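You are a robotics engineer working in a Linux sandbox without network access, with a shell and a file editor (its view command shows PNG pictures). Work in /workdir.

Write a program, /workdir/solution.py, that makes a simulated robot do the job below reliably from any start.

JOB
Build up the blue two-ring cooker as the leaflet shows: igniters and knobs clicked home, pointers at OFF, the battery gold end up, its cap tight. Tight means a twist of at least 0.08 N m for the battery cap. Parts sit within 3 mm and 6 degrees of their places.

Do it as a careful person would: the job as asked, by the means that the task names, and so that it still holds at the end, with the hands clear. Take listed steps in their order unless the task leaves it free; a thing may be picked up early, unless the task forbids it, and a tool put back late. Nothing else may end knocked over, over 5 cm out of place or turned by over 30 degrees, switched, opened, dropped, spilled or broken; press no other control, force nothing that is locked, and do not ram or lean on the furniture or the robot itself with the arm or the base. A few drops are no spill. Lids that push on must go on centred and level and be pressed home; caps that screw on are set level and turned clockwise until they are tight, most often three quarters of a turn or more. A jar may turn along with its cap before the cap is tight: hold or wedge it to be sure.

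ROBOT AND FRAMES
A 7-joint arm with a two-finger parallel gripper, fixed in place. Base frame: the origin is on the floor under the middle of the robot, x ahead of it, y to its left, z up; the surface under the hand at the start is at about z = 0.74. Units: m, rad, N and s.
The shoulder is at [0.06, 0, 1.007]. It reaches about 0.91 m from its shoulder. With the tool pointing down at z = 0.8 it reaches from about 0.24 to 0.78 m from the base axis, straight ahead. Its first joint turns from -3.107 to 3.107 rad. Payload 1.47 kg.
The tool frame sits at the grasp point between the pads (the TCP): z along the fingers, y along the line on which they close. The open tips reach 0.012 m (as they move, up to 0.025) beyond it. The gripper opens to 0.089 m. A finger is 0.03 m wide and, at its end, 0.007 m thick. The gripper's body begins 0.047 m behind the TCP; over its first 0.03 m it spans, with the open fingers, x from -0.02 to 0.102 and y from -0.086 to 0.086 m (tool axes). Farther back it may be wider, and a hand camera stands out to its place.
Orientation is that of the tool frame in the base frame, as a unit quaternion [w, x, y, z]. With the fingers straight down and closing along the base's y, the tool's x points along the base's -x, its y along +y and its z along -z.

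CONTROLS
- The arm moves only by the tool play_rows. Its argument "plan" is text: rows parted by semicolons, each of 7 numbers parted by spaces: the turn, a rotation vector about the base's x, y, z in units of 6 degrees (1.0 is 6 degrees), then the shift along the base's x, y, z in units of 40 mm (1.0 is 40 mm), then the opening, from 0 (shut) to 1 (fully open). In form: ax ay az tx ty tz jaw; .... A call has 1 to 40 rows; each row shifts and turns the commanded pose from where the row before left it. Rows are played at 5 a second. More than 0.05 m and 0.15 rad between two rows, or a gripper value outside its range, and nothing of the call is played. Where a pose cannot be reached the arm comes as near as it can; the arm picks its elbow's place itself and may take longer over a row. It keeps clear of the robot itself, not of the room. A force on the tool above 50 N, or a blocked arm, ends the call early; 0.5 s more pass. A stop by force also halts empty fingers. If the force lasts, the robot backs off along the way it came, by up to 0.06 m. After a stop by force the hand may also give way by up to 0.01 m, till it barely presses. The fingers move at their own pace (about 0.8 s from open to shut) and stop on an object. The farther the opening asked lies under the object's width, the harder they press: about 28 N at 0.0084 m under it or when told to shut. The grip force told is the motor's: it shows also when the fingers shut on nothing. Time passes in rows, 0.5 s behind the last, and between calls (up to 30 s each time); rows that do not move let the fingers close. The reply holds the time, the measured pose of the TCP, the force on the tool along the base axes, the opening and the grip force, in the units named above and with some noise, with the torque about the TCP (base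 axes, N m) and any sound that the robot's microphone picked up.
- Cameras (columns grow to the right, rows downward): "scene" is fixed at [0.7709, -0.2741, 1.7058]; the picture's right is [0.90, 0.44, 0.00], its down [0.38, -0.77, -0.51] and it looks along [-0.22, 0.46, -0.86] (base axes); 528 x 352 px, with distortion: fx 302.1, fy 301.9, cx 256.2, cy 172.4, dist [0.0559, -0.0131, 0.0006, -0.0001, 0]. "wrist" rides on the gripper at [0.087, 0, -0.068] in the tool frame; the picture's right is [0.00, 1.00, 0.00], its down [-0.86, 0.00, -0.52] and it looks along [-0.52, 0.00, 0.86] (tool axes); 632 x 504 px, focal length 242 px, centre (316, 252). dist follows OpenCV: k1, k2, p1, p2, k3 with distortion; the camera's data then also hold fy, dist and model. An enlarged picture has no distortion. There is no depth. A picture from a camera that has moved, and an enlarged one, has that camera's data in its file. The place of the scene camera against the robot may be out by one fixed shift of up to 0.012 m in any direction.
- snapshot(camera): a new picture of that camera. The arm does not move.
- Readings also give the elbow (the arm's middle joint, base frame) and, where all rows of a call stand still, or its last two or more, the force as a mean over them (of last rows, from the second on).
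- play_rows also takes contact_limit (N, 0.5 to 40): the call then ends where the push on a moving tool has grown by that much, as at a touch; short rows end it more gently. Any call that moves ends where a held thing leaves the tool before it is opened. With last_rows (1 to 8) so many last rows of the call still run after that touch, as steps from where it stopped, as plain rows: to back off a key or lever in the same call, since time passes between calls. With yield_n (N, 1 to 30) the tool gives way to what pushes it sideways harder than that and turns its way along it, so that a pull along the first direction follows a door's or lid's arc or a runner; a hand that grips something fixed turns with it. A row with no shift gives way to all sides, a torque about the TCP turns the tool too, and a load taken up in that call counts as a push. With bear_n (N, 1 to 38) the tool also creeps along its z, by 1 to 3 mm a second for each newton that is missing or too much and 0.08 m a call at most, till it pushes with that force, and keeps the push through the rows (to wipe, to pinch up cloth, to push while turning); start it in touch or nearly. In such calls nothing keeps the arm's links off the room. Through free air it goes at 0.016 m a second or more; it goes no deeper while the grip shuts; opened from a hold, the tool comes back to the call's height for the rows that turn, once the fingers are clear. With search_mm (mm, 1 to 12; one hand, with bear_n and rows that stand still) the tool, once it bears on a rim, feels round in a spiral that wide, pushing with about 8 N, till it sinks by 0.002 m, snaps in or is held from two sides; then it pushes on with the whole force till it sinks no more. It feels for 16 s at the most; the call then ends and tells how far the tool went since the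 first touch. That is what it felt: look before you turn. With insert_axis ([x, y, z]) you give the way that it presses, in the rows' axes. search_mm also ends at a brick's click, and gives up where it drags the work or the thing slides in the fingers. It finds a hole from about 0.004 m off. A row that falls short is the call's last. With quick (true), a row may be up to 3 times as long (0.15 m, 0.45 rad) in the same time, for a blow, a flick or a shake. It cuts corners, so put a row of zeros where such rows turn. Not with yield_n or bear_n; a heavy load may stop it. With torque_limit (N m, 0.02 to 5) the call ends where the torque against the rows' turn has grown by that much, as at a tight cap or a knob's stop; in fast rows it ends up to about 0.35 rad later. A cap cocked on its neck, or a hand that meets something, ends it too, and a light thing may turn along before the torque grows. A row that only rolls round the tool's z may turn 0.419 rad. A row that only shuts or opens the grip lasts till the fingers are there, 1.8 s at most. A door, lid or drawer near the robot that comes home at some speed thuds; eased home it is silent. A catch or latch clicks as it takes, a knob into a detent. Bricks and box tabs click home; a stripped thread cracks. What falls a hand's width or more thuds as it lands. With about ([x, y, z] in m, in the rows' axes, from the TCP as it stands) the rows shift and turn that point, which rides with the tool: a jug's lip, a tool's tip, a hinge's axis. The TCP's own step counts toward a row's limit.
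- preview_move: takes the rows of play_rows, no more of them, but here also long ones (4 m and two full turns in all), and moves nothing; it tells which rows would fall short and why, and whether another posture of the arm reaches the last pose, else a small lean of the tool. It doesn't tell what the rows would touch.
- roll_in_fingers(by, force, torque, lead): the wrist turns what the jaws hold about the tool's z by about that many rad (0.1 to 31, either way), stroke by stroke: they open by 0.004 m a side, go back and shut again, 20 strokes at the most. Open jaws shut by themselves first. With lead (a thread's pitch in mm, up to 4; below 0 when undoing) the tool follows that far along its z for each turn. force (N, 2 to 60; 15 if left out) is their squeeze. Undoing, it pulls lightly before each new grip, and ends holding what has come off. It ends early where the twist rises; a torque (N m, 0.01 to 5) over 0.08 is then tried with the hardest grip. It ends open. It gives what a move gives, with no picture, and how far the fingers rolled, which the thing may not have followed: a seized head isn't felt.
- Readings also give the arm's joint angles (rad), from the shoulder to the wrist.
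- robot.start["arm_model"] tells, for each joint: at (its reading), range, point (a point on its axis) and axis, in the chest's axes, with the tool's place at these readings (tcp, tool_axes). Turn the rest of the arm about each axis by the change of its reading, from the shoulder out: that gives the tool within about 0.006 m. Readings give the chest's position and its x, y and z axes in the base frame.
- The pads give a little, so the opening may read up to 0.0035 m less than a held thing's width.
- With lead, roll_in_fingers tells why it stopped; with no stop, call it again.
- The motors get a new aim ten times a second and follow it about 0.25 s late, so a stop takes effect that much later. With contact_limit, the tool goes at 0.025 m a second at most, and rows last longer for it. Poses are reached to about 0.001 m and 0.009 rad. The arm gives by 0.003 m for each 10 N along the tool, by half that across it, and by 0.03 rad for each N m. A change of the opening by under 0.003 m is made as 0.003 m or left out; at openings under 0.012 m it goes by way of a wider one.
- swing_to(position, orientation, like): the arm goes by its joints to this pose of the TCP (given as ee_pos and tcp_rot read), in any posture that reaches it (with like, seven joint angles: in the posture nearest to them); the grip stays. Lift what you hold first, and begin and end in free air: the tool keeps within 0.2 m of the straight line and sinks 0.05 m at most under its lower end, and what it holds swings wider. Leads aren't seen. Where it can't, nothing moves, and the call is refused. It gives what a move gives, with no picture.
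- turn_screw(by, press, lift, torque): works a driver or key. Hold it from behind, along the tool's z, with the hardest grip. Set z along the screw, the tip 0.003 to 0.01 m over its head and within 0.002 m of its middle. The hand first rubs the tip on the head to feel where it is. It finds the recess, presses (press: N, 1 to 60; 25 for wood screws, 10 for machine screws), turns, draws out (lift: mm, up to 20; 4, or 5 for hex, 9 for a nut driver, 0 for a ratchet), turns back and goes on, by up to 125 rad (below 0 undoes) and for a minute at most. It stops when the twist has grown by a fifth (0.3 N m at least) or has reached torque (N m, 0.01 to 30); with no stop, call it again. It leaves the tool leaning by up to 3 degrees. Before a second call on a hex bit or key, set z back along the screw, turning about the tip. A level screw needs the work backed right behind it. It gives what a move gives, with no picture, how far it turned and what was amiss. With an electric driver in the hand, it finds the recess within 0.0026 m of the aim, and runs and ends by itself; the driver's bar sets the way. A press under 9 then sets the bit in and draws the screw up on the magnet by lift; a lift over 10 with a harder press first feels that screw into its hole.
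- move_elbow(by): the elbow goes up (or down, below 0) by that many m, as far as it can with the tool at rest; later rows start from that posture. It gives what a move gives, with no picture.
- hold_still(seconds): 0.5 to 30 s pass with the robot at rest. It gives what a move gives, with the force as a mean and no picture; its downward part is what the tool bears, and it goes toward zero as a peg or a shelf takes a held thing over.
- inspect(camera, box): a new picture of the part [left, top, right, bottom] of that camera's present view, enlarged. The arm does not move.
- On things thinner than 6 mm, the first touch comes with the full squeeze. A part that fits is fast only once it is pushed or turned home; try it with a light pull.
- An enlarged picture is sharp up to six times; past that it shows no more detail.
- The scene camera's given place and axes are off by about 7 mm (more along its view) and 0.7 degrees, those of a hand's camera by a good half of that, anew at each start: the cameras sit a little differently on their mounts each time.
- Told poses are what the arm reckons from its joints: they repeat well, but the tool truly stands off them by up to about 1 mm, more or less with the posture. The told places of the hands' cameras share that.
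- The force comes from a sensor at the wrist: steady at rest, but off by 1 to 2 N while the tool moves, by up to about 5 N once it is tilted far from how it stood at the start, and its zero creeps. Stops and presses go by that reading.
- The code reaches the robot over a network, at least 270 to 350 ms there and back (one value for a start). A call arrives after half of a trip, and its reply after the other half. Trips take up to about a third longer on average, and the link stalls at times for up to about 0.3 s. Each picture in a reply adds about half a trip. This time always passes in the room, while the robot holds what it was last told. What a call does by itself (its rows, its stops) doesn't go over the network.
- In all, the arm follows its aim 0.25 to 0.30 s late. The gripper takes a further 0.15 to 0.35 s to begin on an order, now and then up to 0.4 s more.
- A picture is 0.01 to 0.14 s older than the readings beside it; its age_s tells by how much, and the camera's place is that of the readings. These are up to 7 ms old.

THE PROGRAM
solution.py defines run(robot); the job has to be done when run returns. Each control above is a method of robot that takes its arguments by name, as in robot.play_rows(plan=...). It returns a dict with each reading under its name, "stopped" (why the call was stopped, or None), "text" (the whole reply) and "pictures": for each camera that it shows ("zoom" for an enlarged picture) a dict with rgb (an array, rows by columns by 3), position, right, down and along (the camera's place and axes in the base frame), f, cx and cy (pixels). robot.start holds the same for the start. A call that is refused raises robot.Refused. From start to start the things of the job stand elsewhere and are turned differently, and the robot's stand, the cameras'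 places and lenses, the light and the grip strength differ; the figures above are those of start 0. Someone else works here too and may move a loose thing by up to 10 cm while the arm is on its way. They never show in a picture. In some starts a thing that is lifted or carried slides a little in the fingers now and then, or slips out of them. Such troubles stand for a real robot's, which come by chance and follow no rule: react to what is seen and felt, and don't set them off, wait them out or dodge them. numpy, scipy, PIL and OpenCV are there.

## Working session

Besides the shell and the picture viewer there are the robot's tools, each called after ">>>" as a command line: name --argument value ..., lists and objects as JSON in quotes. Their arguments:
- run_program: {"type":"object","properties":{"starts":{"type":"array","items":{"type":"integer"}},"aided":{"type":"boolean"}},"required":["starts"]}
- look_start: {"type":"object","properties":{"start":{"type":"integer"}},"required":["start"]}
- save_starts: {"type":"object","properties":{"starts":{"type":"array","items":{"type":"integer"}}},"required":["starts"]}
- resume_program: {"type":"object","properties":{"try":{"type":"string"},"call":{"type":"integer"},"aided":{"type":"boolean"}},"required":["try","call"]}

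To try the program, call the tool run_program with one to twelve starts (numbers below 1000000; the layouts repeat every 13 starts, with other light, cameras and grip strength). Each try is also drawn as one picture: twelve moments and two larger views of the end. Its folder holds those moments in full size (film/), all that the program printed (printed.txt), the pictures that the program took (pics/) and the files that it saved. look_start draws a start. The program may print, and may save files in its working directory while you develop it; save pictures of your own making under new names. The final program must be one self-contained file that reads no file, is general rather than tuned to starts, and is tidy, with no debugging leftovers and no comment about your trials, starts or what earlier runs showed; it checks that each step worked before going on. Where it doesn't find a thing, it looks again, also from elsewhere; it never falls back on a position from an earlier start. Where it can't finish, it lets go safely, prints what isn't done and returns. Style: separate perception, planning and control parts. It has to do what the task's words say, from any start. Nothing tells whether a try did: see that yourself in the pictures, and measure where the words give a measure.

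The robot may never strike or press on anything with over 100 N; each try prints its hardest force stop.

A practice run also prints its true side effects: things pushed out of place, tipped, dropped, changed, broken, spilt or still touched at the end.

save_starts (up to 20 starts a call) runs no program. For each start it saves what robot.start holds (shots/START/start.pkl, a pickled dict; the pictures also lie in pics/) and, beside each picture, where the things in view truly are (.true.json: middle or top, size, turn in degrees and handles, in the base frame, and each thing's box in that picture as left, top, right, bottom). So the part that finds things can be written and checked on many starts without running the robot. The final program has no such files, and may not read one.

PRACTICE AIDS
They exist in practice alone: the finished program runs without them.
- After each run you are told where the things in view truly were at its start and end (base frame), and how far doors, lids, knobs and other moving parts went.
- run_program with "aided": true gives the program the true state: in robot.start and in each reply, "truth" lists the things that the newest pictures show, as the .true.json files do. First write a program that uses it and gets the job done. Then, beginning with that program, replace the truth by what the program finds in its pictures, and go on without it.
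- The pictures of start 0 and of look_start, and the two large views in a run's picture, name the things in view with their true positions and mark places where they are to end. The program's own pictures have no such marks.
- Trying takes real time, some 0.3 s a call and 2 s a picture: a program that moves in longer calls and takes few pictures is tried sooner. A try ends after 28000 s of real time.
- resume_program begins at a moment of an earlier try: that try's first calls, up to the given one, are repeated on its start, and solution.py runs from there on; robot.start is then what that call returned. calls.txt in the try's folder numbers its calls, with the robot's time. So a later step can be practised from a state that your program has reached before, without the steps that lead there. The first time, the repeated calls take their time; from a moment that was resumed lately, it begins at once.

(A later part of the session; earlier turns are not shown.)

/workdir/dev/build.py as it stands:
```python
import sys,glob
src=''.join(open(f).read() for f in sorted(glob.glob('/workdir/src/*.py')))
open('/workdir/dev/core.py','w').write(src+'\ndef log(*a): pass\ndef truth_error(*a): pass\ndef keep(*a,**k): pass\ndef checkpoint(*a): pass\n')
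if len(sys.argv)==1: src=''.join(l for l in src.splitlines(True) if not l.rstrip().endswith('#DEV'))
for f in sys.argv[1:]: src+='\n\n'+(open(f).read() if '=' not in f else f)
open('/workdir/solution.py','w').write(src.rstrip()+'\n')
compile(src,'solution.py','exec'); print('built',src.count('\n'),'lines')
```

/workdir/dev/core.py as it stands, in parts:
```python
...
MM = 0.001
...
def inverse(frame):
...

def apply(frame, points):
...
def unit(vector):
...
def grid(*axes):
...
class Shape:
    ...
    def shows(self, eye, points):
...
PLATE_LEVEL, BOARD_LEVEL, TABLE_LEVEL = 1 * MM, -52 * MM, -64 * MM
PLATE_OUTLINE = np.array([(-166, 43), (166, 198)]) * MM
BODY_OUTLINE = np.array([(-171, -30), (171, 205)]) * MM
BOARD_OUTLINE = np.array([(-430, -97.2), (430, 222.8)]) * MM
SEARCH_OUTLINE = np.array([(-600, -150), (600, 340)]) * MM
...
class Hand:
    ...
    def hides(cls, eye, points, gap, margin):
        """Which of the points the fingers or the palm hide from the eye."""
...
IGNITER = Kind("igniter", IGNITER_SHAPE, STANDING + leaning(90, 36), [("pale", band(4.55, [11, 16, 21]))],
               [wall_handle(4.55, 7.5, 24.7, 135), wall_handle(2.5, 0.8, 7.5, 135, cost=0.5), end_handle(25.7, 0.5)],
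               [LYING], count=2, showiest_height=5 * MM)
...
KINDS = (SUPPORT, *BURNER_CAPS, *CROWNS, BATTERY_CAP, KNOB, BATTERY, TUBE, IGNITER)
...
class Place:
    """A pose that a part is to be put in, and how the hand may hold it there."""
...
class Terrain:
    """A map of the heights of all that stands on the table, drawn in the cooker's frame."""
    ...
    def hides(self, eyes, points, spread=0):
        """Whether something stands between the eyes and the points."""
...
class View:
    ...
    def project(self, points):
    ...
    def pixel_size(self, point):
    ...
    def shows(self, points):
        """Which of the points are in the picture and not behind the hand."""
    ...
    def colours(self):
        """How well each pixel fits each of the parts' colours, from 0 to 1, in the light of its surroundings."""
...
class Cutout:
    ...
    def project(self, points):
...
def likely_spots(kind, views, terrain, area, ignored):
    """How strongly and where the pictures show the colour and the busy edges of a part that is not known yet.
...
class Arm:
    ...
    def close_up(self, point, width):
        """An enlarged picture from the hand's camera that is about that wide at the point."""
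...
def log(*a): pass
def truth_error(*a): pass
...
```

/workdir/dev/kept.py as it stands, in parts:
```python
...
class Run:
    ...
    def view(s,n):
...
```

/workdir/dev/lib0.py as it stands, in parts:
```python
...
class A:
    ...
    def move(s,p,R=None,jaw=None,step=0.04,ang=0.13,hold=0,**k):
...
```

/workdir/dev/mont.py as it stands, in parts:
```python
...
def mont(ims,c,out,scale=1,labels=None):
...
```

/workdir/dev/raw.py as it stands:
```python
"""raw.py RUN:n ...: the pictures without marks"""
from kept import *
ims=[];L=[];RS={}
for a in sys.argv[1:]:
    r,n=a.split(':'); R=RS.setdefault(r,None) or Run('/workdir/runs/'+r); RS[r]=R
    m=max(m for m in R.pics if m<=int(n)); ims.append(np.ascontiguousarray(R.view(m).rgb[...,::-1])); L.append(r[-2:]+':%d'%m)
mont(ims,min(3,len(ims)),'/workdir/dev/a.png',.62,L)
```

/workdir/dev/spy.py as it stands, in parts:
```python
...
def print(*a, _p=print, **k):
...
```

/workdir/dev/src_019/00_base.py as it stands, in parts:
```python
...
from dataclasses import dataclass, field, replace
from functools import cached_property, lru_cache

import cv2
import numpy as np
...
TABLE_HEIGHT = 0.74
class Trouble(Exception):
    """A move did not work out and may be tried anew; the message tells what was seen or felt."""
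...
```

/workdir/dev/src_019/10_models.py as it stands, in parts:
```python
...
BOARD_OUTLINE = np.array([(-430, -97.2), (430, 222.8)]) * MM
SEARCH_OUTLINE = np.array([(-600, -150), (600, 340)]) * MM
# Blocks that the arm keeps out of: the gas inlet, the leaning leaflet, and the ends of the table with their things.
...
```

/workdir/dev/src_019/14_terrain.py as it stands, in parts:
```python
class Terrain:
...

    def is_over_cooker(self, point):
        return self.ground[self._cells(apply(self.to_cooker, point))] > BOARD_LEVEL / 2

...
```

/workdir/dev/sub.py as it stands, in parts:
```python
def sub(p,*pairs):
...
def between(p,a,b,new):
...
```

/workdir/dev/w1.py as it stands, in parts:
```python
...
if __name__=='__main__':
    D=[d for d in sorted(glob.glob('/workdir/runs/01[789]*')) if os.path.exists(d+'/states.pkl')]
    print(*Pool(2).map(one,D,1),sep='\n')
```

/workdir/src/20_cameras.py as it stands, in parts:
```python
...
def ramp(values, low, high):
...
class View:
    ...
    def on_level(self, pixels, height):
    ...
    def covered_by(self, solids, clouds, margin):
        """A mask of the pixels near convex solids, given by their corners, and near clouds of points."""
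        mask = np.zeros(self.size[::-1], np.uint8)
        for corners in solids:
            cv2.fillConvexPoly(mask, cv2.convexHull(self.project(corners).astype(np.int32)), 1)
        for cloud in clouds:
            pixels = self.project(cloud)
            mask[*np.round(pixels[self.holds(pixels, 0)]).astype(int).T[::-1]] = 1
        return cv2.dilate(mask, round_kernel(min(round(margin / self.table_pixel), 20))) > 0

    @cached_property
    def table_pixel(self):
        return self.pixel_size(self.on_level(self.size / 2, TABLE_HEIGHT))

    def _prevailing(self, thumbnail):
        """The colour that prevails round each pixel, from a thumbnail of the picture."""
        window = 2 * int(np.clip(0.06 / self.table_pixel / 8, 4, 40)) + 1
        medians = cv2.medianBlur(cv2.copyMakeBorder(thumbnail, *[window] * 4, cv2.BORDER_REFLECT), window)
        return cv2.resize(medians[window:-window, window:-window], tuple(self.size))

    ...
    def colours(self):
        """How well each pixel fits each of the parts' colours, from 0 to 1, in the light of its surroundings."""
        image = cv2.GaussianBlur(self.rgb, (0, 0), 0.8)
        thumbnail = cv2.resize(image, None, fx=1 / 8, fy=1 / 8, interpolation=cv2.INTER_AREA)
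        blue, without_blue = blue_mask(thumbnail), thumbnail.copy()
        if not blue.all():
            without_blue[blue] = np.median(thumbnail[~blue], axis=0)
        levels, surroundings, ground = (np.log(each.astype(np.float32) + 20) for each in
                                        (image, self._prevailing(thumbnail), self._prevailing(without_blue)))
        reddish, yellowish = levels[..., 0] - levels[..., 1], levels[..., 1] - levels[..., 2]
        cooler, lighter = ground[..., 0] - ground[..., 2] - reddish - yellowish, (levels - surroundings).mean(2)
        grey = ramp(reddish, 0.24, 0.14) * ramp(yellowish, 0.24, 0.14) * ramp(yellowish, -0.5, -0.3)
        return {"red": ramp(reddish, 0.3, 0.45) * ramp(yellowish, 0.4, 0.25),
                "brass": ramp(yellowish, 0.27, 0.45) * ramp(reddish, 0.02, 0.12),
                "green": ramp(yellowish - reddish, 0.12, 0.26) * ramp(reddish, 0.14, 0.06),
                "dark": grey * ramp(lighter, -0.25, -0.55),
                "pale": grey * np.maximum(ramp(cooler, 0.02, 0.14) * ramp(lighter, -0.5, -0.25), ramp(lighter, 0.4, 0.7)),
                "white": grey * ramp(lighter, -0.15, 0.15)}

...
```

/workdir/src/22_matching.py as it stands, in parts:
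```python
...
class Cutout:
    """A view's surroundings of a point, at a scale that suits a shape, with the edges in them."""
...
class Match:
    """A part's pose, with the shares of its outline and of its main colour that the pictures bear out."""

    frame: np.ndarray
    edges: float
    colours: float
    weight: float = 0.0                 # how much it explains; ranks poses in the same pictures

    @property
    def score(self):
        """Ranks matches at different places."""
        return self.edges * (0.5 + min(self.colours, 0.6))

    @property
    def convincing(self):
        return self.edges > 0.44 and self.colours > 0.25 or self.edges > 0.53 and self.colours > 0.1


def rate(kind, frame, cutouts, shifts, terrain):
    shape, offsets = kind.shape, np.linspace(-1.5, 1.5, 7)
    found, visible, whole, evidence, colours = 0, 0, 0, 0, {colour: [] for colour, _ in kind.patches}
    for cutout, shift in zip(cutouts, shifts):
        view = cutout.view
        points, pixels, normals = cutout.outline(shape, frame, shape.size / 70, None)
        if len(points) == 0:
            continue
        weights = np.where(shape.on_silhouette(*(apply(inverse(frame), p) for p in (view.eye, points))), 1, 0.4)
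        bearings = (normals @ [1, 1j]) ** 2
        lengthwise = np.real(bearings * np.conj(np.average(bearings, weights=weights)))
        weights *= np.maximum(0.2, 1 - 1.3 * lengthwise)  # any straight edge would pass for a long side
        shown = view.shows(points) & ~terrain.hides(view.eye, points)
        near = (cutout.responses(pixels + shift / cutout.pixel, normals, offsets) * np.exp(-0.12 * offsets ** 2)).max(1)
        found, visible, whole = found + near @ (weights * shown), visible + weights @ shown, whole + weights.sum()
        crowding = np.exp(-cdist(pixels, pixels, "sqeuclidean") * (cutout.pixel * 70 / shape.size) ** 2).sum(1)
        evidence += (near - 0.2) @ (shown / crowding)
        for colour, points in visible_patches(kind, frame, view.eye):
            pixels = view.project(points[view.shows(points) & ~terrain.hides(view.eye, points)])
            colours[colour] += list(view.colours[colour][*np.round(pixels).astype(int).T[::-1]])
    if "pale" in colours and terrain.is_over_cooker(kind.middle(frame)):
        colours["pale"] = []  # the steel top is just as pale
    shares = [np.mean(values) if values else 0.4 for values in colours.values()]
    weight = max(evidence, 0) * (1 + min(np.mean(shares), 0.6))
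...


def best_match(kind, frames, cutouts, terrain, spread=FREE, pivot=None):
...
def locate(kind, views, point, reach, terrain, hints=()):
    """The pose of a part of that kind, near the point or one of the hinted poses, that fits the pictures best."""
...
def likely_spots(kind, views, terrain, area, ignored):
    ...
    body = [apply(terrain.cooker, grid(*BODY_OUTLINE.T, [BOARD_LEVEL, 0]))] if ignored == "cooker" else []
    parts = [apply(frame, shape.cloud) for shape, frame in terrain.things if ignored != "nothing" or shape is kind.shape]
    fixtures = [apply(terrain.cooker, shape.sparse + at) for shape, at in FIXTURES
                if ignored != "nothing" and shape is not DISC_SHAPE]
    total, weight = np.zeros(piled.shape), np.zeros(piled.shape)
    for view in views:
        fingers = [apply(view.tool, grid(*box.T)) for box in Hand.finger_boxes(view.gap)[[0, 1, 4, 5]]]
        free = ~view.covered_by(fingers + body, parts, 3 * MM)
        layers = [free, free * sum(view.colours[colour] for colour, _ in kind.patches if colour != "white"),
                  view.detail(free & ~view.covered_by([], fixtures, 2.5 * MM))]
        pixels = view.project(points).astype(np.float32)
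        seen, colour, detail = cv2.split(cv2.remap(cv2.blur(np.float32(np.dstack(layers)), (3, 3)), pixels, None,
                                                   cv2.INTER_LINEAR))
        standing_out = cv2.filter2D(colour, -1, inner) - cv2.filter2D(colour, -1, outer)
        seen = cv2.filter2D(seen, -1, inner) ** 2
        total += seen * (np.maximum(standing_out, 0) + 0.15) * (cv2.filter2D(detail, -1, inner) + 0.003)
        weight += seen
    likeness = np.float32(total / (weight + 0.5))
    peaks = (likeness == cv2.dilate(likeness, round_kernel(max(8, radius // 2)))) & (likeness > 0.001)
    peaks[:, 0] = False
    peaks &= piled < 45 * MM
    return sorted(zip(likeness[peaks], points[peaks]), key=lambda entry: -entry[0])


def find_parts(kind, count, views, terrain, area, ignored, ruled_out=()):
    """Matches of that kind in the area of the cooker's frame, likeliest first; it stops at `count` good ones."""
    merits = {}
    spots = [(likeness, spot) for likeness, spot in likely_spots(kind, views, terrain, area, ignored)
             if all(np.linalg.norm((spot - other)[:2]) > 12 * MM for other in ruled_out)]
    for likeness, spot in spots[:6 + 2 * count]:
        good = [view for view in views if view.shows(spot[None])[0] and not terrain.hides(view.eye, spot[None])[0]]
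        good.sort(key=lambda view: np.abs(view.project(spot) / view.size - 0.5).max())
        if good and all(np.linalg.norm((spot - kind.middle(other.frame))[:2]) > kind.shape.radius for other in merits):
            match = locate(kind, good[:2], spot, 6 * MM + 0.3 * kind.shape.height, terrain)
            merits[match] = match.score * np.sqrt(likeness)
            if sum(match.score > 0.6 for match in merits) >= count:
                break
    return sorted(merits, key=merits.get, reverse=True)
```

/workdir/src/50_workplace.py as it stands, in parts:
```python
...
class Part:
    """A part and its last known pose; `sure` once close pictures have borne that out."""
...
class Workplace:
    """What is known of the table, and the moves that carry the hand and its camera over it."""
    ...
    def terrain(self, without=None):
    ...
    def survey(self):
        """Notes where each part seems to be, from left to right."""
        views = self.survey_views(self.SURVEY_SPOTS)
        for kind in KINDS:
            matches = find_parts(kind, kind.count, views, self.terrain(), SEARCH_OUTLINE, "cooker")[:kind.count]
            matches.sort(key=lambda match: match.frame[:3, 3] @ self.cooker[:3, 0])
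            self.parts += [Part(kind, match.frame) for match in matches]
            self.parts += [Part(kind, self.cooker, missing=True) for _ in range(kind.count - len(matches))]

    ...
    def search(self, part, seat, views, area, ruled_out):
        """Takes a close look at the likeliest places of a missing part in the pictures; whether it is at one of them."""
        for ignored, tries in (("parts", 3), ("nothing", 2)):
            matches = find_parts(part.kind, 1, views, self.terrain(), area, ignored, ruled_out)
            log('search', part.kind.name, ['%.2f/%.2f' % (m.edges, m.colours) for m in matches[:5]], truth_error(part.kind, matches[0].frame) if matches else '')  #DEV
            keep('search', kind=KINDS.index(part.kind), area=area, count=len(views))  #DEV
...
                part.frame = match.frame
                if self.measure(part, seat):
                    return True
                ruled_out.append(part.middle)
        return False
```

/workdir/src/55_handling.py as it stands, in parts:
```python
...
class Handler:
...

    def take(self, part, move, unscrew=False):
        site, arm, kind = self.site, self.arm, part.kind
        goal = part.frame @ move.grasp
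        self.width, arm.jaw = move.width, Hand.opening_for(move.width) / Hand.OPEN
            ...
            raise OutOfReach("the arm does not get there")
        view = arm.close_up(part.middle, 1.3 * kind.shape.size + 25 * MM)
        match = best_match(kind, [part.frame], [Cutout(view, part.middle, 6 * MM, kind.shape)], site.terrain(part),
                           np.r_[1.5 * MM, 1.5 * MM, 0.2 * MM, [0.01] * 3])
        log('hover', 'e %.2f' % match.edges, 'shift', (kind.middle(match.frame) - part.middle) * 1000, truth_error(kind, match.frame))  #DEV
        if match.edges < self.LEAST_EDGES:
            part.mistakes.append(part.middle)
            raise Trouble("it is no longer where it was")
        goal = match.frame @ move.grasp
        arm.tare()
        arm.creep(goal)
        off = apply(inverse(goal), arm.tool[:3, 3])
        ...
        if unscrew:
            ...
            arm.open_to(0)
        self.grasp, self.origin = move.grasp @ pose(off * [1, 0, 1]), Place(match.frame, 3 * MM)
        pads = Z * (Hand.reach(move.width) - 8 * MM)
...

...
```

View /workdir/dev/a.png

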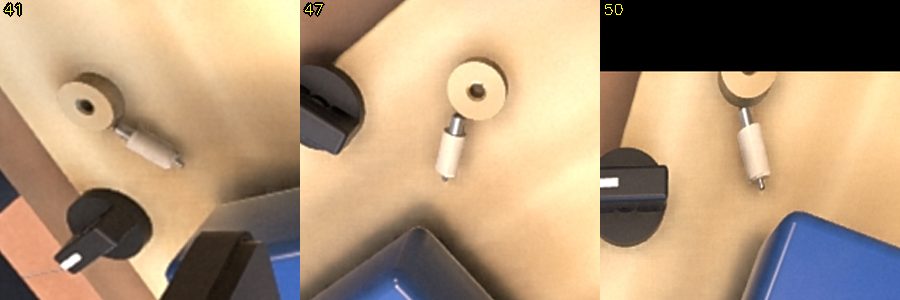

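```bash
cd /workdir/dev; export OMP_NUM_THREADS=1 OPENBLAS_NUM_THREADS=1; grep -n "measure knob" ../runs/021_start69/log.txt | head -5 | cut -c1-150; sed -i "s#01\[789\]\*#'+sys.argv[1]+'*#" w1.py; python3 w1.py 021 | cut -c1-200; cat > g4.py <<'E'
from kept import *
np.set_printoptions(precision=2,suppress=True)
R=Run('/workdir/runs/'+sys.argv[1]); s0=R.states[0]; ns=[n for n in sorted(R.pics) if n<=s0['n']][-10:]; V=[R.view(n) for n in ns]; C=R.st['cooker']
T=np.unique(np.round([t['centre'] for n in ns for t in R.pics[n]['truth'] if t['name']=='spark igniter'],3),axis=0)
terr=Terrain(C,[(KINDS[k].shape,f) for k,f,m,_ in s0['parts'] if not m and KINDS[k] is not IGNITER])
S=likely_spots(IGNITER,V,terr,SEARCH_OUTLINE,'cooker')
for i,(l,p) in enumerate(S[:40]):
    d=np.linalg.norm((T-p)[:,:2],axis=1).min()
    if i<5 or d<.02: print(i,'%.4f'%l,(apply(inverse(C),p)*1000).round(),'%.0f'%(d*1000))
ims=[];L=[]
for t in T:
  for n,v in zip(ns,V):
    if v.shows(t[None])[0] and not terr.hides(v.eye,t[None])[0]:
        x,y=np.round(v.project(t)).astype(int); c=v.rgb[y-2:y+3,x-2:x+3].reshape(-1,3).mean(0); b=np.median(v.rgb[max(0,y-40):y+40,max(0,x-40):x+40].reshape(-1,3),0)
        print(n,c.round(),-np.diff(np.log(c+20)),b,-np.diff(np.log(b+20)),'pale %.2f'%v.colours['pale'][y-2:y+3,x-2:x+3].mean())
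E
python3 g4.py 021_start76
```

```text
192:[627] measure knob e 0.65 c 0.98 moved [0.1 0.2 0.2] <est-true [-0.2  0.4  0.3] tilt 0/0>
200:[654] measure knob e 0.62 c 0.44 moved [-0.1 -0.2 -0.7] <est-true [ 0.1  0.4 -0.1] tilt 1/0>
206:[676] measure knob e 0.63 c 0.43 moved [-0.4  0.2 -1.2] <est-true [-0.3  0.6 -0.4] tilt 1/0>
209:[682] measure knob e 0.06 c 0.15 moved [-0.8 -0.  -1.1] <est-true [  3.5 -29.2  -1.1] tilt 11/0>
210:[689] measure knob e 0.09 c 0.36 moved [-0.2  3.4  1. ] <est-true [  4.1 -25.7   1. ] tilt 3/0>
021_start65 dot [186. 178. 179.] [ 0.04 -0.01] ign [137. 131. 134.] [ 0.04 -0.02] board [132. 110.  86.] [0.16 0.2 ] | ign-dot [ 0.   -0.02] board-dot [0.12 0.2 ] pale 1.00
021_start66 dot [225. 215. 207.] [0.04 0.03] ign [205. 193. 187.] [0.05 0.03] board [148. 122. 102.] [0.17 0.16] | ign-dot [ 0.01 -0.  ] board-dot [0.13 0.12] pale 1.00
021_start67 dot [189. 184. 185.] [ 0.02 -0.01] ign [181. 178. 177.] [0.01 0.01] board [104.  86.  74.] [0.17 0.12] | ign-dot [-0.01  0.01] board-dot [0.14 0.12] pale 1.00
021_start68 dot [218. 211. 210.] [0.03 0.  ] ign [209. 199. 198.] [0.05 0.  ] board [187. 169. 151.] [0.09 0.1 ] | ign-dot [0.02 0.  ] board-dot [0.06 0.1 ] pale 1.00
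021_start69 dot [203. 190. 189.] [0.06 0.01] ign [179. 167. 165.] [0.06 0.01] board [165. 141. 119.] [0.14 0.15] | ign-dot [0.   0.01] board-dot [0.08 0.14] pale 1.00
021_start70 dot [200. 177. 167.] [0.11 0.05] ign [168. 143. 131.] [0.14 0.08] board [132.  96.  72.] [0.27 0.23] | ign-dot [0.03 0.03] board-dot [0.16 0.18] pale 0.79
021_start71 dot [224. 214. 209.] [0.04 0.02] ign [219. 200. 187.] [0.08 0.06] board [210. 194. 173.] [0.07 0.1 ] | ign-dot [0.04 0.04] board-dot [0.03 0.08] pale 0.94
021_start72 dot [185. 175. 175.] [ 0.05 -0.  ] ign [181. 171. 171.] [0.05 0.  ] board [116.  94.  81.] [0.18 0.12] | ign-dot [0. 0.] board-dot [0.13 0.12] pale 1.00
021_start73 dot [215. 208. 207.] [0.03 0.01] ign [187. 185. 190.] [ 0.01 -0.02] board [183. 171. 152.] [0.06 0.1 ] | ign-dot [-0.02 -0.03] board-dot [0.03 0.1 ] pale 1.00
021_start74 dot [225. 222. 220.] [0.01 0.01] ign [245. 240. 226.] [0.02 0.06] board [230. 220. 192.] [0.04 0.12] | ign-dot [0.01 0.04] board-dot [0.03 0.11] pale 1.00
021_start76 dot [255. 255. 255.] [0. 0.] ign [254. 248. 231.] [0.02 0.07] board [255. 255. 240.] [0.   0.06] | ign-dot [0.02 0.07] board-dot [-0.    0.06] pale 0.34
021_start77 dot [215. 213. 216.] [ 0.01 -0.01] ign [195. 189. 191.] [ 0.03 -0.01] board [126. 104.  88.] [0.16 0.14] | ign-dot [0.02 0.  ] board-dot [0.15 0.15] pale 1.00
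0 0.0601 [-438. -148.  -59.] 257
1 0.0488 [ 396. -146.  -59.] 193
2 0.0475 [-196.  -42.  -47.] 8
3 0.0191 [ -54. -148.  -59.] 179
4 0.0187 [420. 218. -47.] 298
14 0.0102 [248. -26. -47.] 2
41 [167. 142. 117.] [0.15 0.17] [205. 167. 124.] [0.18 0.26] pale 0.62
47 [254. 245. 216.] [0.04 0.12] [241. 198. 150.] [0.18 0.25] pale 1.00
50 [253. 230. 201.] [0.09 0.12] [227. 184. 133.] [0.19 0.29] pale 1.00
53 [255. 248. 231.] [0.02 0.07] [255. 255. 254.] [-0.  0.] pale 0.00
56 [254. 254. 254.] [-0. -0.] [255. 255. 246.] [-0.    0.03] pale 0.02
59 [254. 254. 255.] [ 0. -0.] [255. 255. 250.] [-0.    0.02] pale 0.20
62 [254. 254. 254.] [-0.  0.] [255. 255. 240.] [-0.    0.06] pale 0.34
```

```bash
cd /workdir/dev; cat > sp2.py <<'E'
"""sp2.py RUN a b x y z half: crops round a cooker-frame point in all pictures between calls a and b"""
from kept import *
R=Run('/workdir/runs/'+sys.argv[1]); a,b=map(int,sys.argv[2:4]); p=apply(R.st['cooker'],np.array(sys.argv[4:7],float)*MM); half=float(sys.argv[7])*MM; ims=[];L=[]
for m in [m for m in sorted(R.pics) if a<=m<=b]:
    v=R.view(m); q=v.project(p)
    if v.shows(p[None])[0]:
        h=half/v.pixel_size(p); s=100/h; im=cv2.warpAffine(v.rgb[...,::-1],np.array([[s,0,100-s*q[0]],[0,s,100-s*q[1]]]),(200,200),flags=cv2.INTER_CUBIC); ims.append(im); L.append(m)
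mont(ims[:18],min(6,len(ims)),'/workdir/dev/a.png',1,L[:18])
E
python3 sp2.py 021_start76 36 430 248 -24 -47 40
```

```text
(no output)
```

View /workdir/dev/a.png

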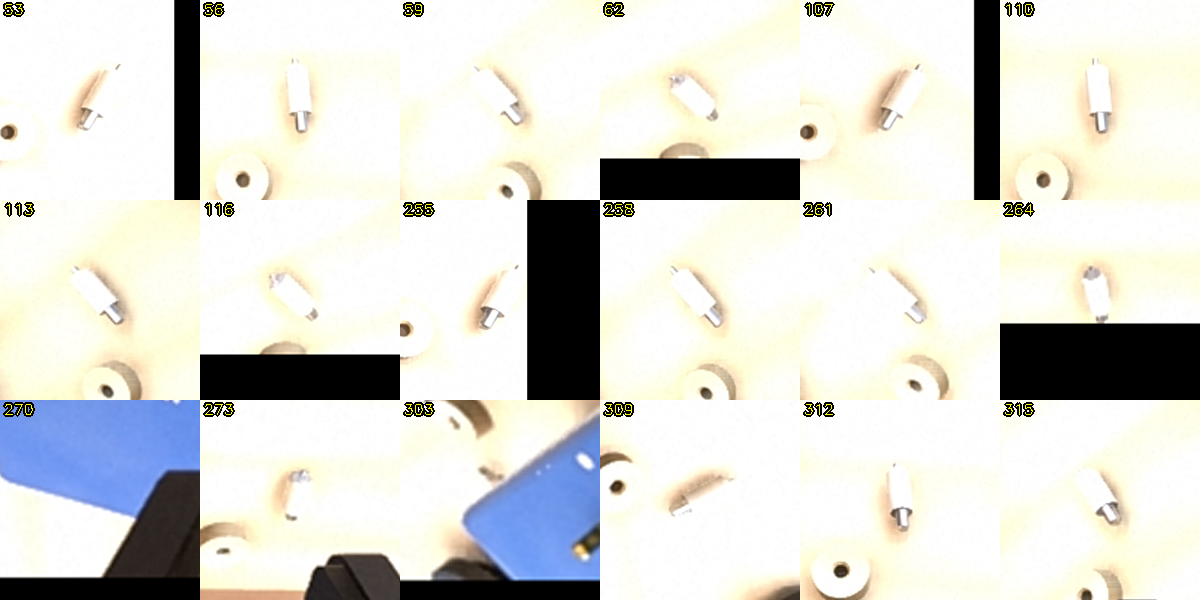

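```bash
cd /workdir/dev; python3 raw.py 021_start76:47 021_start76:56 021_start76:209 021_start76:206 021_start76:227 021_start76:191
```

```text
(no output)
```

View /workdir/dev/a.png

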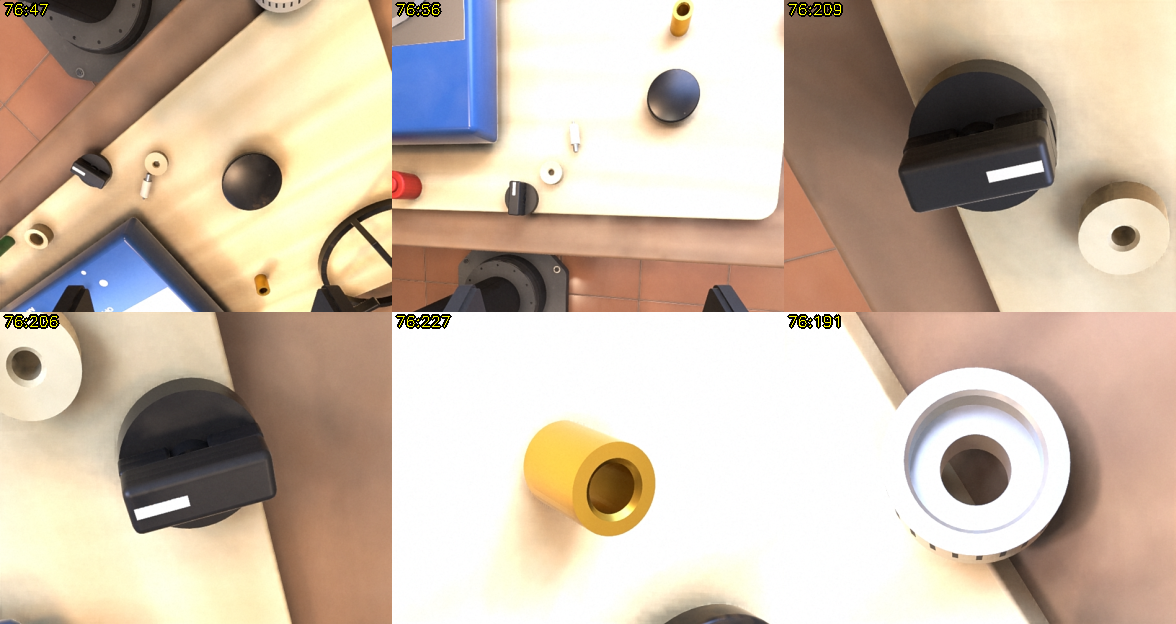

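```bash
cd /workdir/dev; export OMP_NUM_THREADS=1 OPENBLAS_NUM_THREADS=1; cat > te.py <<'E'
from kept import *
for d in sorted(glob.glob('/workdir/runs/021*'))+['/workdir/runs/019_start62']:
    R=Run(d); s0=R.states[0]; ns=[n for n in sorted(R.pics) if n<=s0['n']][-10:]; C=R.st['cooker']; out=[]
    ys=np.arange(-230,-105,1.); 
    for n in (ns[2],ns[4],ns[5],ns[7]):
        v=R.view(n); xs=np.arange(-600,600,4.)
        P=apply(C,grid(xs*MM,ys*MM,[TABLE_LEVEL])); ok=v.shows(P).reshape(len(xs),-1); px=v.project(P).reshape(len(xs),-1,2).astype(np.float32)
        im=np.log(cv2.remap(v.rgb,px,None,cv2.INTER_LINEAR).astype(np.float32)+20); g=np.linalg.norm(im[:,2:]-im[:,:-2],axis=2)*(ok[:,2:]&ok[:,:-2])
        prof=np.minimum(g,.15).sum(0)/(ok[:,1:-1].sum(0)+5); out.append(int(ys[1:-1][prof.argmax()]))
    print(d[-7:],out)
E
python3 te.py
```

```text
start65 [-139, -139, -139, -139]
start66 [-138, -140, -141, -139]
start67 [-139, -140, -139, -140]
start68 [-138, -140, -140, -140]
start69 [-138, -140, -139, -140]
start70 [-138, -139, -139, -140]
start71 [-140, -139, -139, -140]
start72 [-139, -139, -140, -139]
start73 [-138, -139, -140, -139]
start74 [-142, -140, -138, -136]
start76 [-141, -139, -138, -137]
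start77 [-139, -140, -140, -140]
start62 [-139, -139, -140, -139]
```

```bash
cd /workdir/dev; export OMP_NUM_THREADS=1 OPENBLAS_NUM_THREADS=1
cat > e_tmp.py <<'E'
from sub import *
sub('00_base.py',("from functools import cached_property, lru_cache\n","from functools import cached_property, lru_cache\nfrom itertools import islice\n"))
sub('10_models.py',("SEARCH_OUTLINE = np.array(","TABLE_FRONT = -140 * MM\nSEARCH_OUTLINE = np.array("))
between('20_cameras.py','''        return {"red":''','''    @cached_property
    def strong_edges''','''        pale = grey * np.maximum(ramp(cooler, 0.02, 0.14) * ramp(lighter, -0.5, -0.25), ramp(lighter, 0.4, 0.7))
        glare = ramp(np.minimum(levels.min(2), ground[..., 2]), 5.46, 5.56)  # burnt out: it may be white or not
        return {"red": ramp(reddish, 0.3, 0.45) * ramp(yellowish, 0.4, 0.25),
                "brass": ramp(yellowish, 0.27, 0.45) * ramp(reddish, 0.02, 0.12),
                "green": ramp(yellowish - reddish, 0.12, 0.26) * ramp(reddish, 0.14, 0.06),
                "dark": grey * ramp(lighter, -0.25, -0.55),
                "pale": np.maximum(pale, 0.5 * glare),
                "white": grey * ramp(lighter, -0.15, 0.15),
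                "glare": glare}

''')
sub('22_matching.py',
("""    weight: float = 0.0                 # how much it explains; ranks poses in the same pictures
""","""    weight: float = 0.0                 # how much it explains; ranks poses in the same pictures
    in_sight: float = 1.0               # the share of its outline that nothing hides
"""),
("""    return Match(frame, found / max(visible, 0.35 * whole, 1e-6), shares[0], weight)""",
"""    return Match(frame, found / max(visible, 0.35 * whole), shares[0], weight, visible / whole)"""),
("found, visible, whole, evidence, colours = 0, 0, 0, 0,","found, visible, whole, evidence, colours = 0, 0, 1e-6, 0,"),
("""        layers = [free, free * sum(view.colours[colour] for colour, _ in kind.patches if colour != "white"),
                  view.detail(free & ~view.covered_by([], fixtures, 2.5 * MM))]
        pixels = view.project(points).astype(np.float32)
        seen, colour, detail = cv2.split(cv2.remap(cv2.blur(np.float32(np.dstack(layers)), (3, 3)), pixels, None,
                                                   cv2.INTER_LINEAR))
        standing_out = cv2.filter2D(colour, -1, inner) - cv2.filter2D(colour, -1, outer)
        seen = cv2.filter2D(seen, -1, inner) ** 2
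        total += seen * (np.maximum(standing_out, 0) + 0.15) * (cv2.filter2D(detail, -1, inner) + 0.003)
""","""        on_table = free & terrain.is_over_table(view.on_level(np.indices(view.size).T, TABLE_HEIGHT))
        layers = [free, on_table * sum(view.colours[colour] for colour, _ in kind.patches if colour != "white"),
                  view.detail(on_table & ~view.covered_by([], fixtures, 2.5 * MM)), view.colours["glare"]]
        maps = cv2.remap(cv2.blur(np.float32(np.dstack(layers)), (3, 3)), np.float32(view.project(points)), None,
                         cv2.INTER_LINEAR)
        seen, colour, detail, glare = cv2.split(cv2.filter2D(maps, -1, inner))
        standing_out = np.maximum(colour - cv2.filter2D(maps[..., 1], -1, outer), 0.5 * glare)
        total += seen ** 2 * (standing_out + 0.15) * (detail + 0.003)
"""),
("        weight += seen\n","        weight += seen ** 2\n"),
("    peaks[:, 0] = False\n",""))
between('22_matching.py','def find_parts(',None,'''def find_parts(kind, views, terrain, area, ignored, ruled_out=()):
    """Yields matches of that kind in the area of the cooker's frame, likeliest first."""
    merits, places = {}, []
    spots = [(likeness, spot) for likeness, spot in likely_spots(kind, views, terrain, area, ignored)
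             if all(np.linalg.norm((spot - other)[:2]) > 12 * MM for other in ruled_out)]
    for likeness, spot in spots[:20]:
        while merits and max(merits.values()) > 0.65 * np.sqrt(likeness):
            best = max(merits, key=merits.get)
            del merits[best]
            yield best
        good = [view for view in views if view.shows(spot[None])[0] and not terrain.hides(view.eye, spot[None])[0]]
        good.sort(key=lambda view: np.abs(view.project(spot) / view.size - 0.5).max())
        if good and all(np.linalg.norm((spot - place)[:2]) > kind.shape.radius for place in places):
            match = locate(kind, good[:2], spot, 6 * MM + 0.3 * kind.shape.height, terrain)
            middle = kind.middle(match.frame)
            if all(np.linalg.norm(middle - place) > 4 * MM for place in places):
                merits[match] = match.score * np.sqrt(likeness)
                places.append(middle)
    yield from sorted(merits, key=merits.get, reverse=True)


''')
sub('14_terrain.py',("""    def is_over_cooker(self, point):""","""    def is_over_table(self, points):
        return apply(self.to_cooker, points)[..., 1] > TABLE_FRONT - 3 * MM

    def is_over_cooker(self, point):"""))
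sub('50_workplace.py',
("""matches = find_parts(kind, kind.count, views, self.terrain(), SEARCH_OUTLINE, "cooker")[:kind.count]""",
 """matches = list(islice(find_parts(kind, views, self.terrain(), SEARCH_OUTLINE, "cooker"), kind.count))"""),
("""            matches = find_parts(part.kind, 1, views, self.terrain(), area, ignored, ruled_out)
            log('search', part.kind.name, ['%.2f/%.2f' % (m.edges, m.colours) for m in matches[:5]], truth_error(part.kind, matches[0].frame) if matches else '')  #DEV
""","""            matches = find_parts(part.kind, views, self.terrain(), area, ignored, ruled_out)
"""),
("""            for match in [match for match in matches if match.score > 0.14 and match.colours > 0.02][:tries]:
""","""            for match in islice((match for match in matches if match.score > 0.14 and match.colours > 0.02), tries):
                log('search', part.kind.name, ignored, '%.2f/%.2f' % (match.edges, match.colours))  #DEV
"""))
sub('55_handling.py',
("""        view = arm.close_up(part.middle, 1.3 * kind.shape.size + 25 * MM)
        match = best_match(kind, [part.frame], [Cutout(view, part.middle, 6 * MM, kind.shape)], site.terrain(part),
                           np.r_[1.5 * MM, 1.5 * MM, 0.2 * MM, [0.01] * 3])
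        log('hover', 'e %.2f' % match.edges, 'shift', (kind.middle(match.frame) - part.middle) * 1000, truth_error(kind, match.frame))  #DEV
        if match.edges < self.LEAST_EDGES:
            part.mistakes.append(part.middle)
            raise Trouble("it is no longer where it was")
        goal = match.frame @ move.grasp
""","""        frame = self.last_look(part)
        goal = frame @ move.grasp
"""),
("Place(match.frame, 3 * MM)","Place(frame, 3 * MM)"),
("""    def take(self, part, move, unscrew=False):""","""    def last_look(self, part):
        \"\"\"The part's pose as it shows from just above, unless something hides it from there.\"\"\"
        kind = part.kind
        view = self.arm.close_up(part.middle, 1.3 * kind.shape.size + 25 * MM)
        match = best_match(kind, [part.frame], [Cutout(view, part.middle, 6 * MM, kind.shape)], self.site.terrain(part),
                           np.r_[1.5 * MM, 1.5 * MM, 0.2 * MM, [0.01] * 3])
        log('hover', 'e %.2f seen %.2f' % (match.edges, match.in_sight), 'shift', (kind.middle(match.frame) - part.middle) * 1000, truth_error(kind, match.frame))  #DEV
        if match.edges > self.LEAST_EDGES:
            return match.frame
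        if match.in_sight < 0.35:
            return part.frame
        part.mistakes.append(part.middle)
        raise Trouble("it is no longer where it was")

    def take(self, part, move, unscrew=False):"""))
E
python3 e_tmp.py; cd ..; python3 dev/build.py; python3 dev/lint.py; cd dev
cat > s2.py <<'E'
"""s2.py RUNS gain [tint]: re-runs the survey on recorded pictures, made brighter or darker; prints the wrong picks."""
from kept import *
from multiprocessing import Pool
from itertools import islice
NAMES={'large crown': 'large burner crown', 'small crown': 'small burner crown', 'pan support': 'round pan support', 'battery': 'igniter battery', 'igniter': 'spark igniter', 'knob': 'control knob'}
GAIN=np.array(sys.argv[2].split(','),float)
def one(d):
    R=Run(d); n0=R.states[0]['n']; ns=[n for n in sorted(R.pics) if n<=n0][-10:]; V=[R.view(n) for n in ns]; t0=time.time()
    for v in V: v.rgb=np.clip(v.rgb*GAIN,0,255).astype(np.uint8)
    truth=[t for n in ns for t in R.pics[n]['truth'] or []]
    site=Workplace.__new__(Workplace); site.cooker=R.st['cooker']; site.parts=[]; site.held=None; out=''
    for kind in KINDS:
        g=find_parts(kind,V,site.terrain(),SEARCH_OUTLINE,"cooker"); ms=list(islice(g,kind.count)); site.parts+=[Part(kind,m.frame) for m in ms]
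        T=np.array([t['centre'] for t in truth if t['name']==NAMES.get(kind.name,kind.name)])
        err=lambda m:np.linalg.norm(T-kind.middle(m.frame),axis=1).min()*1000
        if len(ms)<kind.count or max(map(err,ms))>10:
            out+=f" | {kind.name} "+' '.join('%.2f/%.2f%s'%(m.edges,m.colours,'*' if err(m)<10 else '(%.0f)'%err(m)) for m in ms+list(islice(g,3)))
    print(d[-11:],'%.0fs'%(time.time()-t0),out,flush=True)
if __name__=='__main__':
    D=[d for p in sys.argv[1].split(',') for d in sorted(glob.glob('/workdir/runs/'+p+'*')) if os.path.exists(d+'/states.pkl')]
    Pool(2).map(one,D,1)
E
time python3 s2.py 021,019_start63,019_start58,017_start37,017_start29 1
```

```text
built 2207 lines
undefined set()
unused {'run'}
long []
021_start65 43s 
021_start66 43s 
021_start67 39s 
021_start68 39s 
021_start69 43s 
021_start70 52s 
021_start71 44s 
021_start72 45s 
021_start73 41s 
021_start74 52s 
021_start76 51s  | igniter 0.26/0.62* 0.32/1.00(291) 0.31/0.41* 0.32/0.82(253) 0.27/0.68(248)
021_start77 42s 
019_start63 58s 
019_start58 55s 
017_start37 44s 
017_start29 47s 
real	6m18.643s
user	11m43.528s
sys	0m2.483s
```

```bash
cd /workdir/dev; export OMP_NUM_THREADS=1 OPENBLAS_NUM_THREADS=1; sed -i "s#'(%.0f)'%err(m))#'@%.0f,%.0f'%tuple(apply(inverse(site.cooker),kind.middle(m.frame))[:2]*1000))#" s2.py; sed -i "s#core.find_parts=lambda kind,count,views,terrain,\*a:\[\(.*\)\]#core.find_parts=lambda kind,views,terrain,*a:iter([\1])#" mock.py; (python3 s2.py 021_start76 1; python3 s2.py 021,019_start58,019_start60 1.3 ; python3 s2.py 021_start6,021_start70,021_start72,021_start77 0.6) > /tmp/s2.txt 2>&1 &
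cd ..; python3 dev/build.py dev/spy.py "LAST=6" "RESUME=('021_start76',65)"
```

```text
built 2300 lines
```

>>> resume_program --try "021_start76" --call 65 --aided true

```text
start 76: the program ran to its end; ended at 997 s after 388 calls; force stops 0; side effects: none; picture: runs/022_start76/film.png
truly, at the start (base frame, m): mixing tube middle [0.552, 0.065, 0.763], turned -61.0 degrees; large burner crown middle [0.312, 0.222, 0.756], turned 84.0 degrees; large burner cap middle [0.433, 0.12, 0.759], turned -90.0 degrees; round pan support middle [0.6, 0.198, 0.779], turned 146.0 degrees; mixing tube middle [0.491, -0.508, 0.763], turned -35.0 degrees; small burner crown middle [0.492, -0.611, 0.755], turned 141.0 degrees; small burner cap middle [0.429, -0.505, 0.759], turned 40.0 degrees; round pan support middle [0.637, -0.544, 0.777], turned 24.0 degrees; igniter battery middle [0.333, -0.152, 0.777], turned -144.0 degrees; spark igniter middle [0.376, 0.032, 0.756], turned 37.0 degrees; control knob middle [0.334, -0.001, 0.763], turned 109.0 degrees; spark igniter middle [0.397, -0.417, 0.756], turned -83.0 degrees; control knob middle [0.339, -0.363, 0.763], turned -93.0 degrees; battery cap middle [0.35, -0.23, 0.766], turned -90.0 degrees; two-ring cooker body middle [0.516, -0.17, 0.786], turned -90.0 degrees; birch plywood board middle [0.485, -0.17, 0.753], turned -90.0 degrees
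truly, at the end (base frame, m): mixing tube middle [0.552, 0.065, 0.763], turned -61.0 degrees; round pan support middle [0.6, 0.198, 0.779], turned 146.0 degrees; mixing tube middle [0.491, -0.508, 0.763], turned -35.0 degrees; small burner crown middle [0.492, -0.611, 0.755], turned 141.0 degrees; small burner cap middle [0.429, -0.505, 0.759], turned 40.0 degrees; round pan support middle [0.637, -0.544, 0.777], turned 24.0 degrees; control knob middle [0.334, -0.001, 0.763], turned 109.0 degrees; spark igniter middle [0.397, -0.417, 0.756], turned -83.0 degrees; control knob middle [0.339, -0.363, 0.763], turned -93.0 degrees; battery cap middle [0.35, -0.23, 0.766], turned -90.0 degrees; pepper pot middle [0.455, -0.855, 0.773], turned -90.0 degrees; salt pot middle [0.455, -0.935, 0.773], turned -90.0 degrees; red checked napkin middle [0.647, -0.974, 0.76], its own corners [[0.701, -0.905, 0.741], [0.749, -0.99, 0.741], [0.529, -1.065, 0.746], [0.511, -0.989, 0.741]], 27% lying open
^^^^^^^^^
  File "solution.py", line 1866, in find
    raise Stuck(f"the {part.kind.name} was not found")
<run_path>.Stuck: the igniter was not found
```

```bash
cd /workdir; cut -c1-150 runs/022_start76/log.txt | grep -v "^ " | head -70; cat /tmp/s2.txt | cut -c1-220
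```

```text
[66] ===== 0 left igniter clock 130.7
[72] measure igniter e 0.07 c 0.22 moved [-0.8  1.3 -0.6] <est-true [-107.5  240.8   -7.1] tilt 130/90>
[80] measure igniter e 0.07 c 0.08 moved [ 0.4  0.5 -1. ] <est-true [-106.1  240.2   -7.4] tilt 134/90>
[90] search igniter parts 0.33/0.87
[96] measure igniter e 0.14 c 0.40 moved [-3.9 -3.8 -9.9] <est-true [-47.   98.8 -18.9] tilt 93/90>
[96] search igniter parts 0.26/1.00
[102] measure igniter e 0.17 c 0.46 moved [-2.2 -1.4 -2.6] <est-true [ 46.1 213.8  -9.8] tilt 88/90>
[102] search igniter parts 0.24/0.79
[108] measure igniter e 0.22 c 0.10 moved [-8.1 11.1  0.5] <est-true [ 21.8 227.9  -7.2] tilt 88/90>
[108] search igniter nothing 0.21/1.00
[114] measure igniter e 0.13 c 1.00 moved [0.1 0.5 1.5] <est-true [-69.  209.1  -3.7] tilt 80/90>
[114] search igniter nothing 0.23/1.00
[120] measure igniter e 0.17 c 0.83 moved [-5.4  2.2 -0.4] <est-true [-78.9 180.   -8.1] tilt 97/90>
[156] search igniter parts 0.38/0.40
[162] measure igniter e 0.05 c 0.40 moved [-1.2  0.8 -1.4] <est-true [ 11.2 188.6  55.5] tilt 6/90>
[162] search igniter parts 0.28/0.66
[168] measure igniter e 0.20 c 0.30 moved [0.7 0.2 1.1] <est-true [ 250.9 -177.6   50.3] tilt 91/90>
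[168] search igniter parts 0.29/0.40
[174] measure igniter e 0.17 c 0.40 moved [-0.  -4.5 -1.7] <est-true [  16.  -104.2   50. ] tilt 92/90>
[174] search igniter nothing 0.32/0.57
[174] search igniter nothing 0.32/0.40
[180] measure igniter e 0.07 c 0.40 moved [-0.6  0.6 -0.8] <est-true [158.1 179.4  89.5] tilt 168/90>
[186] measure pan support e 0.66 c 0.86 moved [-0.2 -0.   0.5] <est-true [-0.8 -0.   1.7] tilt 0/0>
[192] measure pan support e 0.70 c 0.72 moved [-0.2 -0.2  0.1] <est-true [ 0.2 -0.5  1.5] tilt 8/8>
[198] measure large burner cap e 0.74 c 0.87 moved [ 0.2 -0.   1.1] <est-true [-0.5 -0.4  1.4] tilt 0/0>
[204] measure small burner cap e 0.74 c 0.91 moved [-0.5  0.3  1. ] <est-true [ 0.  -0.2  1.5] tilt 0/0>
[210] measure large crown e 0.63 c 0.85 moved [ 0.2 -0.6  0. ] <est-true [-0.8 -0.8  0.9] tilt 23/23>
[216] measure small crown e 0.61 c 0.90 moved [-0.7  0.   0.7] <est-true [-0.3 -0.7  1.2] tilt 36/36>
[222] measure battery cap e 0.66 c 0.84 moved [-0.4  0.2  0.9] <est-true [-0.4 -0.   0.6] tilt 0/0>
[228] measure knob e 0.62 c 0.95 moved [0.3 0.2 1.2] <est-true [-0.   0.1  0.9] tilt 1/0>
[234] measure knob e 0.66 c 1.00 moved [0.1 0.3 0.2] <est-true [ 0.2 -0.1  1.2] tilt 0/0>
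[240] measure battery e 0.76 c 0.89 moved [-0.4  0.1  0.9] <est-true [-0.3 -0.   1.2] tilt 0/0>
[246] measure mixing tube e 0.77 c 0.77 moved [0.5 0.3 1. ] <est-true [-0.7 -0.1  1.1] tilt 0/0>
[252] measure mixing tube e 0.76 c 0.68 moved [-0.3  0.2  0.3] <est-true [0.1 0.2 0.8] tilt 0/0>
[258] measure igniter e 0.50 c 0.71 moved [0.4 0.3 0.4] <est-true [-0.4  0.2  1.1] tilt 90/90>
[277] swing
[298] search igniter parts 0.24/0.65
[304] measure igniter e 0.05 c 0.40 moved [ 10.7   5.2 -55.4] <est-true [13.2 79.4  0.2] tilt 86/90>
[304] search igniter parts 0.21/0.40
[310] measure igniter e 0.17 c 0.40 moved [ 3.  -5.1 -2.4] <est-true [241.1 -49.1  53. ] tilt 88/90>
[310] search igniter parts 0.17/0.40
[316] measure igniter e 0.05 c 0.40 moved [-0.1  0.7 -0.7] <est-true [  21.3 -205.5   53.6] tilt 102/90>
[316] search igniter nothing 0.38/0.59
[316] search igniter nothing 0.27/0.86
[322] measure igniter e 0.19 c 0.94 moved [7.8 9.4 8.3] <est-true [  88.8 -192.9    5.4] tilt 102/90>
[358] search igniter parts 0.29/0.40
[364] measure igniter e 0.14 c 0.40 moved [-0.6  0.1  1.1] <est-true [  26.1 -206.    47.9] tilt 90/90>
[364] search igniter parts 0.29/0.56
[367] measure igniter e 0.30 c 0.75 moved [-2.  -0.6  0.1] <est-true [243.6  76.8  -7.6] tilt 88/90>
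[367] search igniter parts 0.26/0.40
[373] measure igniter e 0.16 c 0.62 moved [-0.6 -1.8  1.7] <est-true [217.3  74.5  53.1] tilt 87/90>
[373] search igniter nothing 0.29/0.99
[379] measure igniter e 0.20 c 0.91 moved [-2.3 -3.4  3. ] <est-true [243.  -36.8  -4.6] tilt 90/90>
[379] search igniter nothing 0.21/0.71
[385] measure igniter e 0.22 c 0.63 moved [-2.  -3.6 -1. ] <est-true [-64.9 181.   -5.2] tilt 60/90>
[421] search igniter parts 0.41/0.77
[427] measure igniter e 0.15 c 0.40 moved [ 0.2  4.1 -5.8] <est-true [235.5  61.8 -12.1] tilt 90/90>
[427] search igniter parts 0.31/0.40
[433] measure igniter e 0.16 c 0.40 moved [ 0.3 -0.4  1.1] <est-true [ 45.2 -90.3  54.5] tilt 18/90>
[433] search igniter parts 0.20/1.00
[439] measure igniter e 0.01 c 1.00 moved [ 1.7 -2.8 -3.9] <est-true [263.8 -40.8  -5.8] tilt 94/90>
[439] search igniter nothing 0.49/0.40
[445] measure igniter e 0.48 c 0.00 moved [0.1 1.1 4.8] <est-true [ 95.  -89.2  10.7] tilt 11/90>
[445] search igniter nothing 0.36/0.60
[451] measure igniter e 0.15 c 0.08 moved [ 0.4  1.4 -1.4] <est-true [ 240.8 -187.3   15.1] tilt 86/90>
[451] Traceback (most recent call last):
<run_path>.Stuck: the igniter was not found

[451] PRINT ^^^^^^^^^
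<run_path>.Stuck: the igniter was not found
021_start76 52s  | igniter 0.26/0.62* 0.32/1.00@414,214 0.31/0.41* 0.32/0.82@313,220 0.27/0.68@284,221
021_start66 46s 
021_start65 46s 
021_start68 47s 
021_start67 48s 
021_start69 48s 
021_start70 54s 
021_start71 60s 
021_start72 58s 
021_start73 51s 
021_start74 72s  | igniter 0.45/0.84* 0.32/1.00@258,306 0.38/0.40@419,-71 0.30/0.86@410,222 0.26/0.86@182,222
021_start76 61s  | igniter 0.27/0.56* 0.26/1.00@-419,-79 0.31/0.86@316,221 0.24/1.00@413,214 0.21/0.98@-419,76
021_start77 48s 
019_start58 56s  | igniter 0.32/0.58* 0.34/1.00@404,-87 0.17/0.47* 0.17/0.79@-167,-86 0.16/0.98@14,-86
019_start60 51s 
021_start65 46s 
021_start66 46s 
021_start68 39s 
021_start67 40s 
021_start69 48s 
021_start70 58s 
021_start72 51s 
021_start77 43s 
```

```bash
cd /workdir/dev; export OMP_NUM_THREADS=1 OPENBLAS_NUM_THREADS=1; cat > rim.py <<'E'
from kept import *
R=Run('/workdir/runs/021_start76'); C=R.st['cooker']; ims=[];L=[]
for (x,y,z),O in (((430,-97,-52),BOARD_OUTLINE),((430,223,-52),BOARD_OUTLINE),((-430,-97,-52),BOARD_OUTLINE),((-430,223,-52),BOARD_OUTLINE),((171,-30,0),BODY_OUTLINE),((-171,-30,0),BODY_OUTLINE),((166,198,1),PLATE_OUTLINE),((-166,43,1),PLATE_OUTLINE)):
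    p=apply(C,np.array([x,y,z])*MM); V=[R.view(n) for n in sorted(R.pics) if 36<n<130]; V=[v for v in V if v.shows(p[None])[0]]; v=max(V,key=lambda v:unit(v.eye-p)[2])
    a=np.arange(-30,30,.2); P=apply(C,np.dstack([*np.meshgrid(x+a,y-a),np.full((300,300),z)])*MM); im=cv2.remap(v.rgb[...,::-1],np.float32(v.project(P)),None,cv2.INTER_CUBIC)
    (x0,y0),(x1,y1)=O*1000; cv2.rectangle(im,(int((x0-x+30)*5),int((y-y0+30)*5)),(int((x1-x+30)*5),int((y-y1+30)*5)),(0,160,0),1); ims.append(im); L.append(f'{x},{y}')
mont(ims,4,'/workdir/dev/a.png',1,L)
E
python3 rim.py
```

```text
(no output)
```

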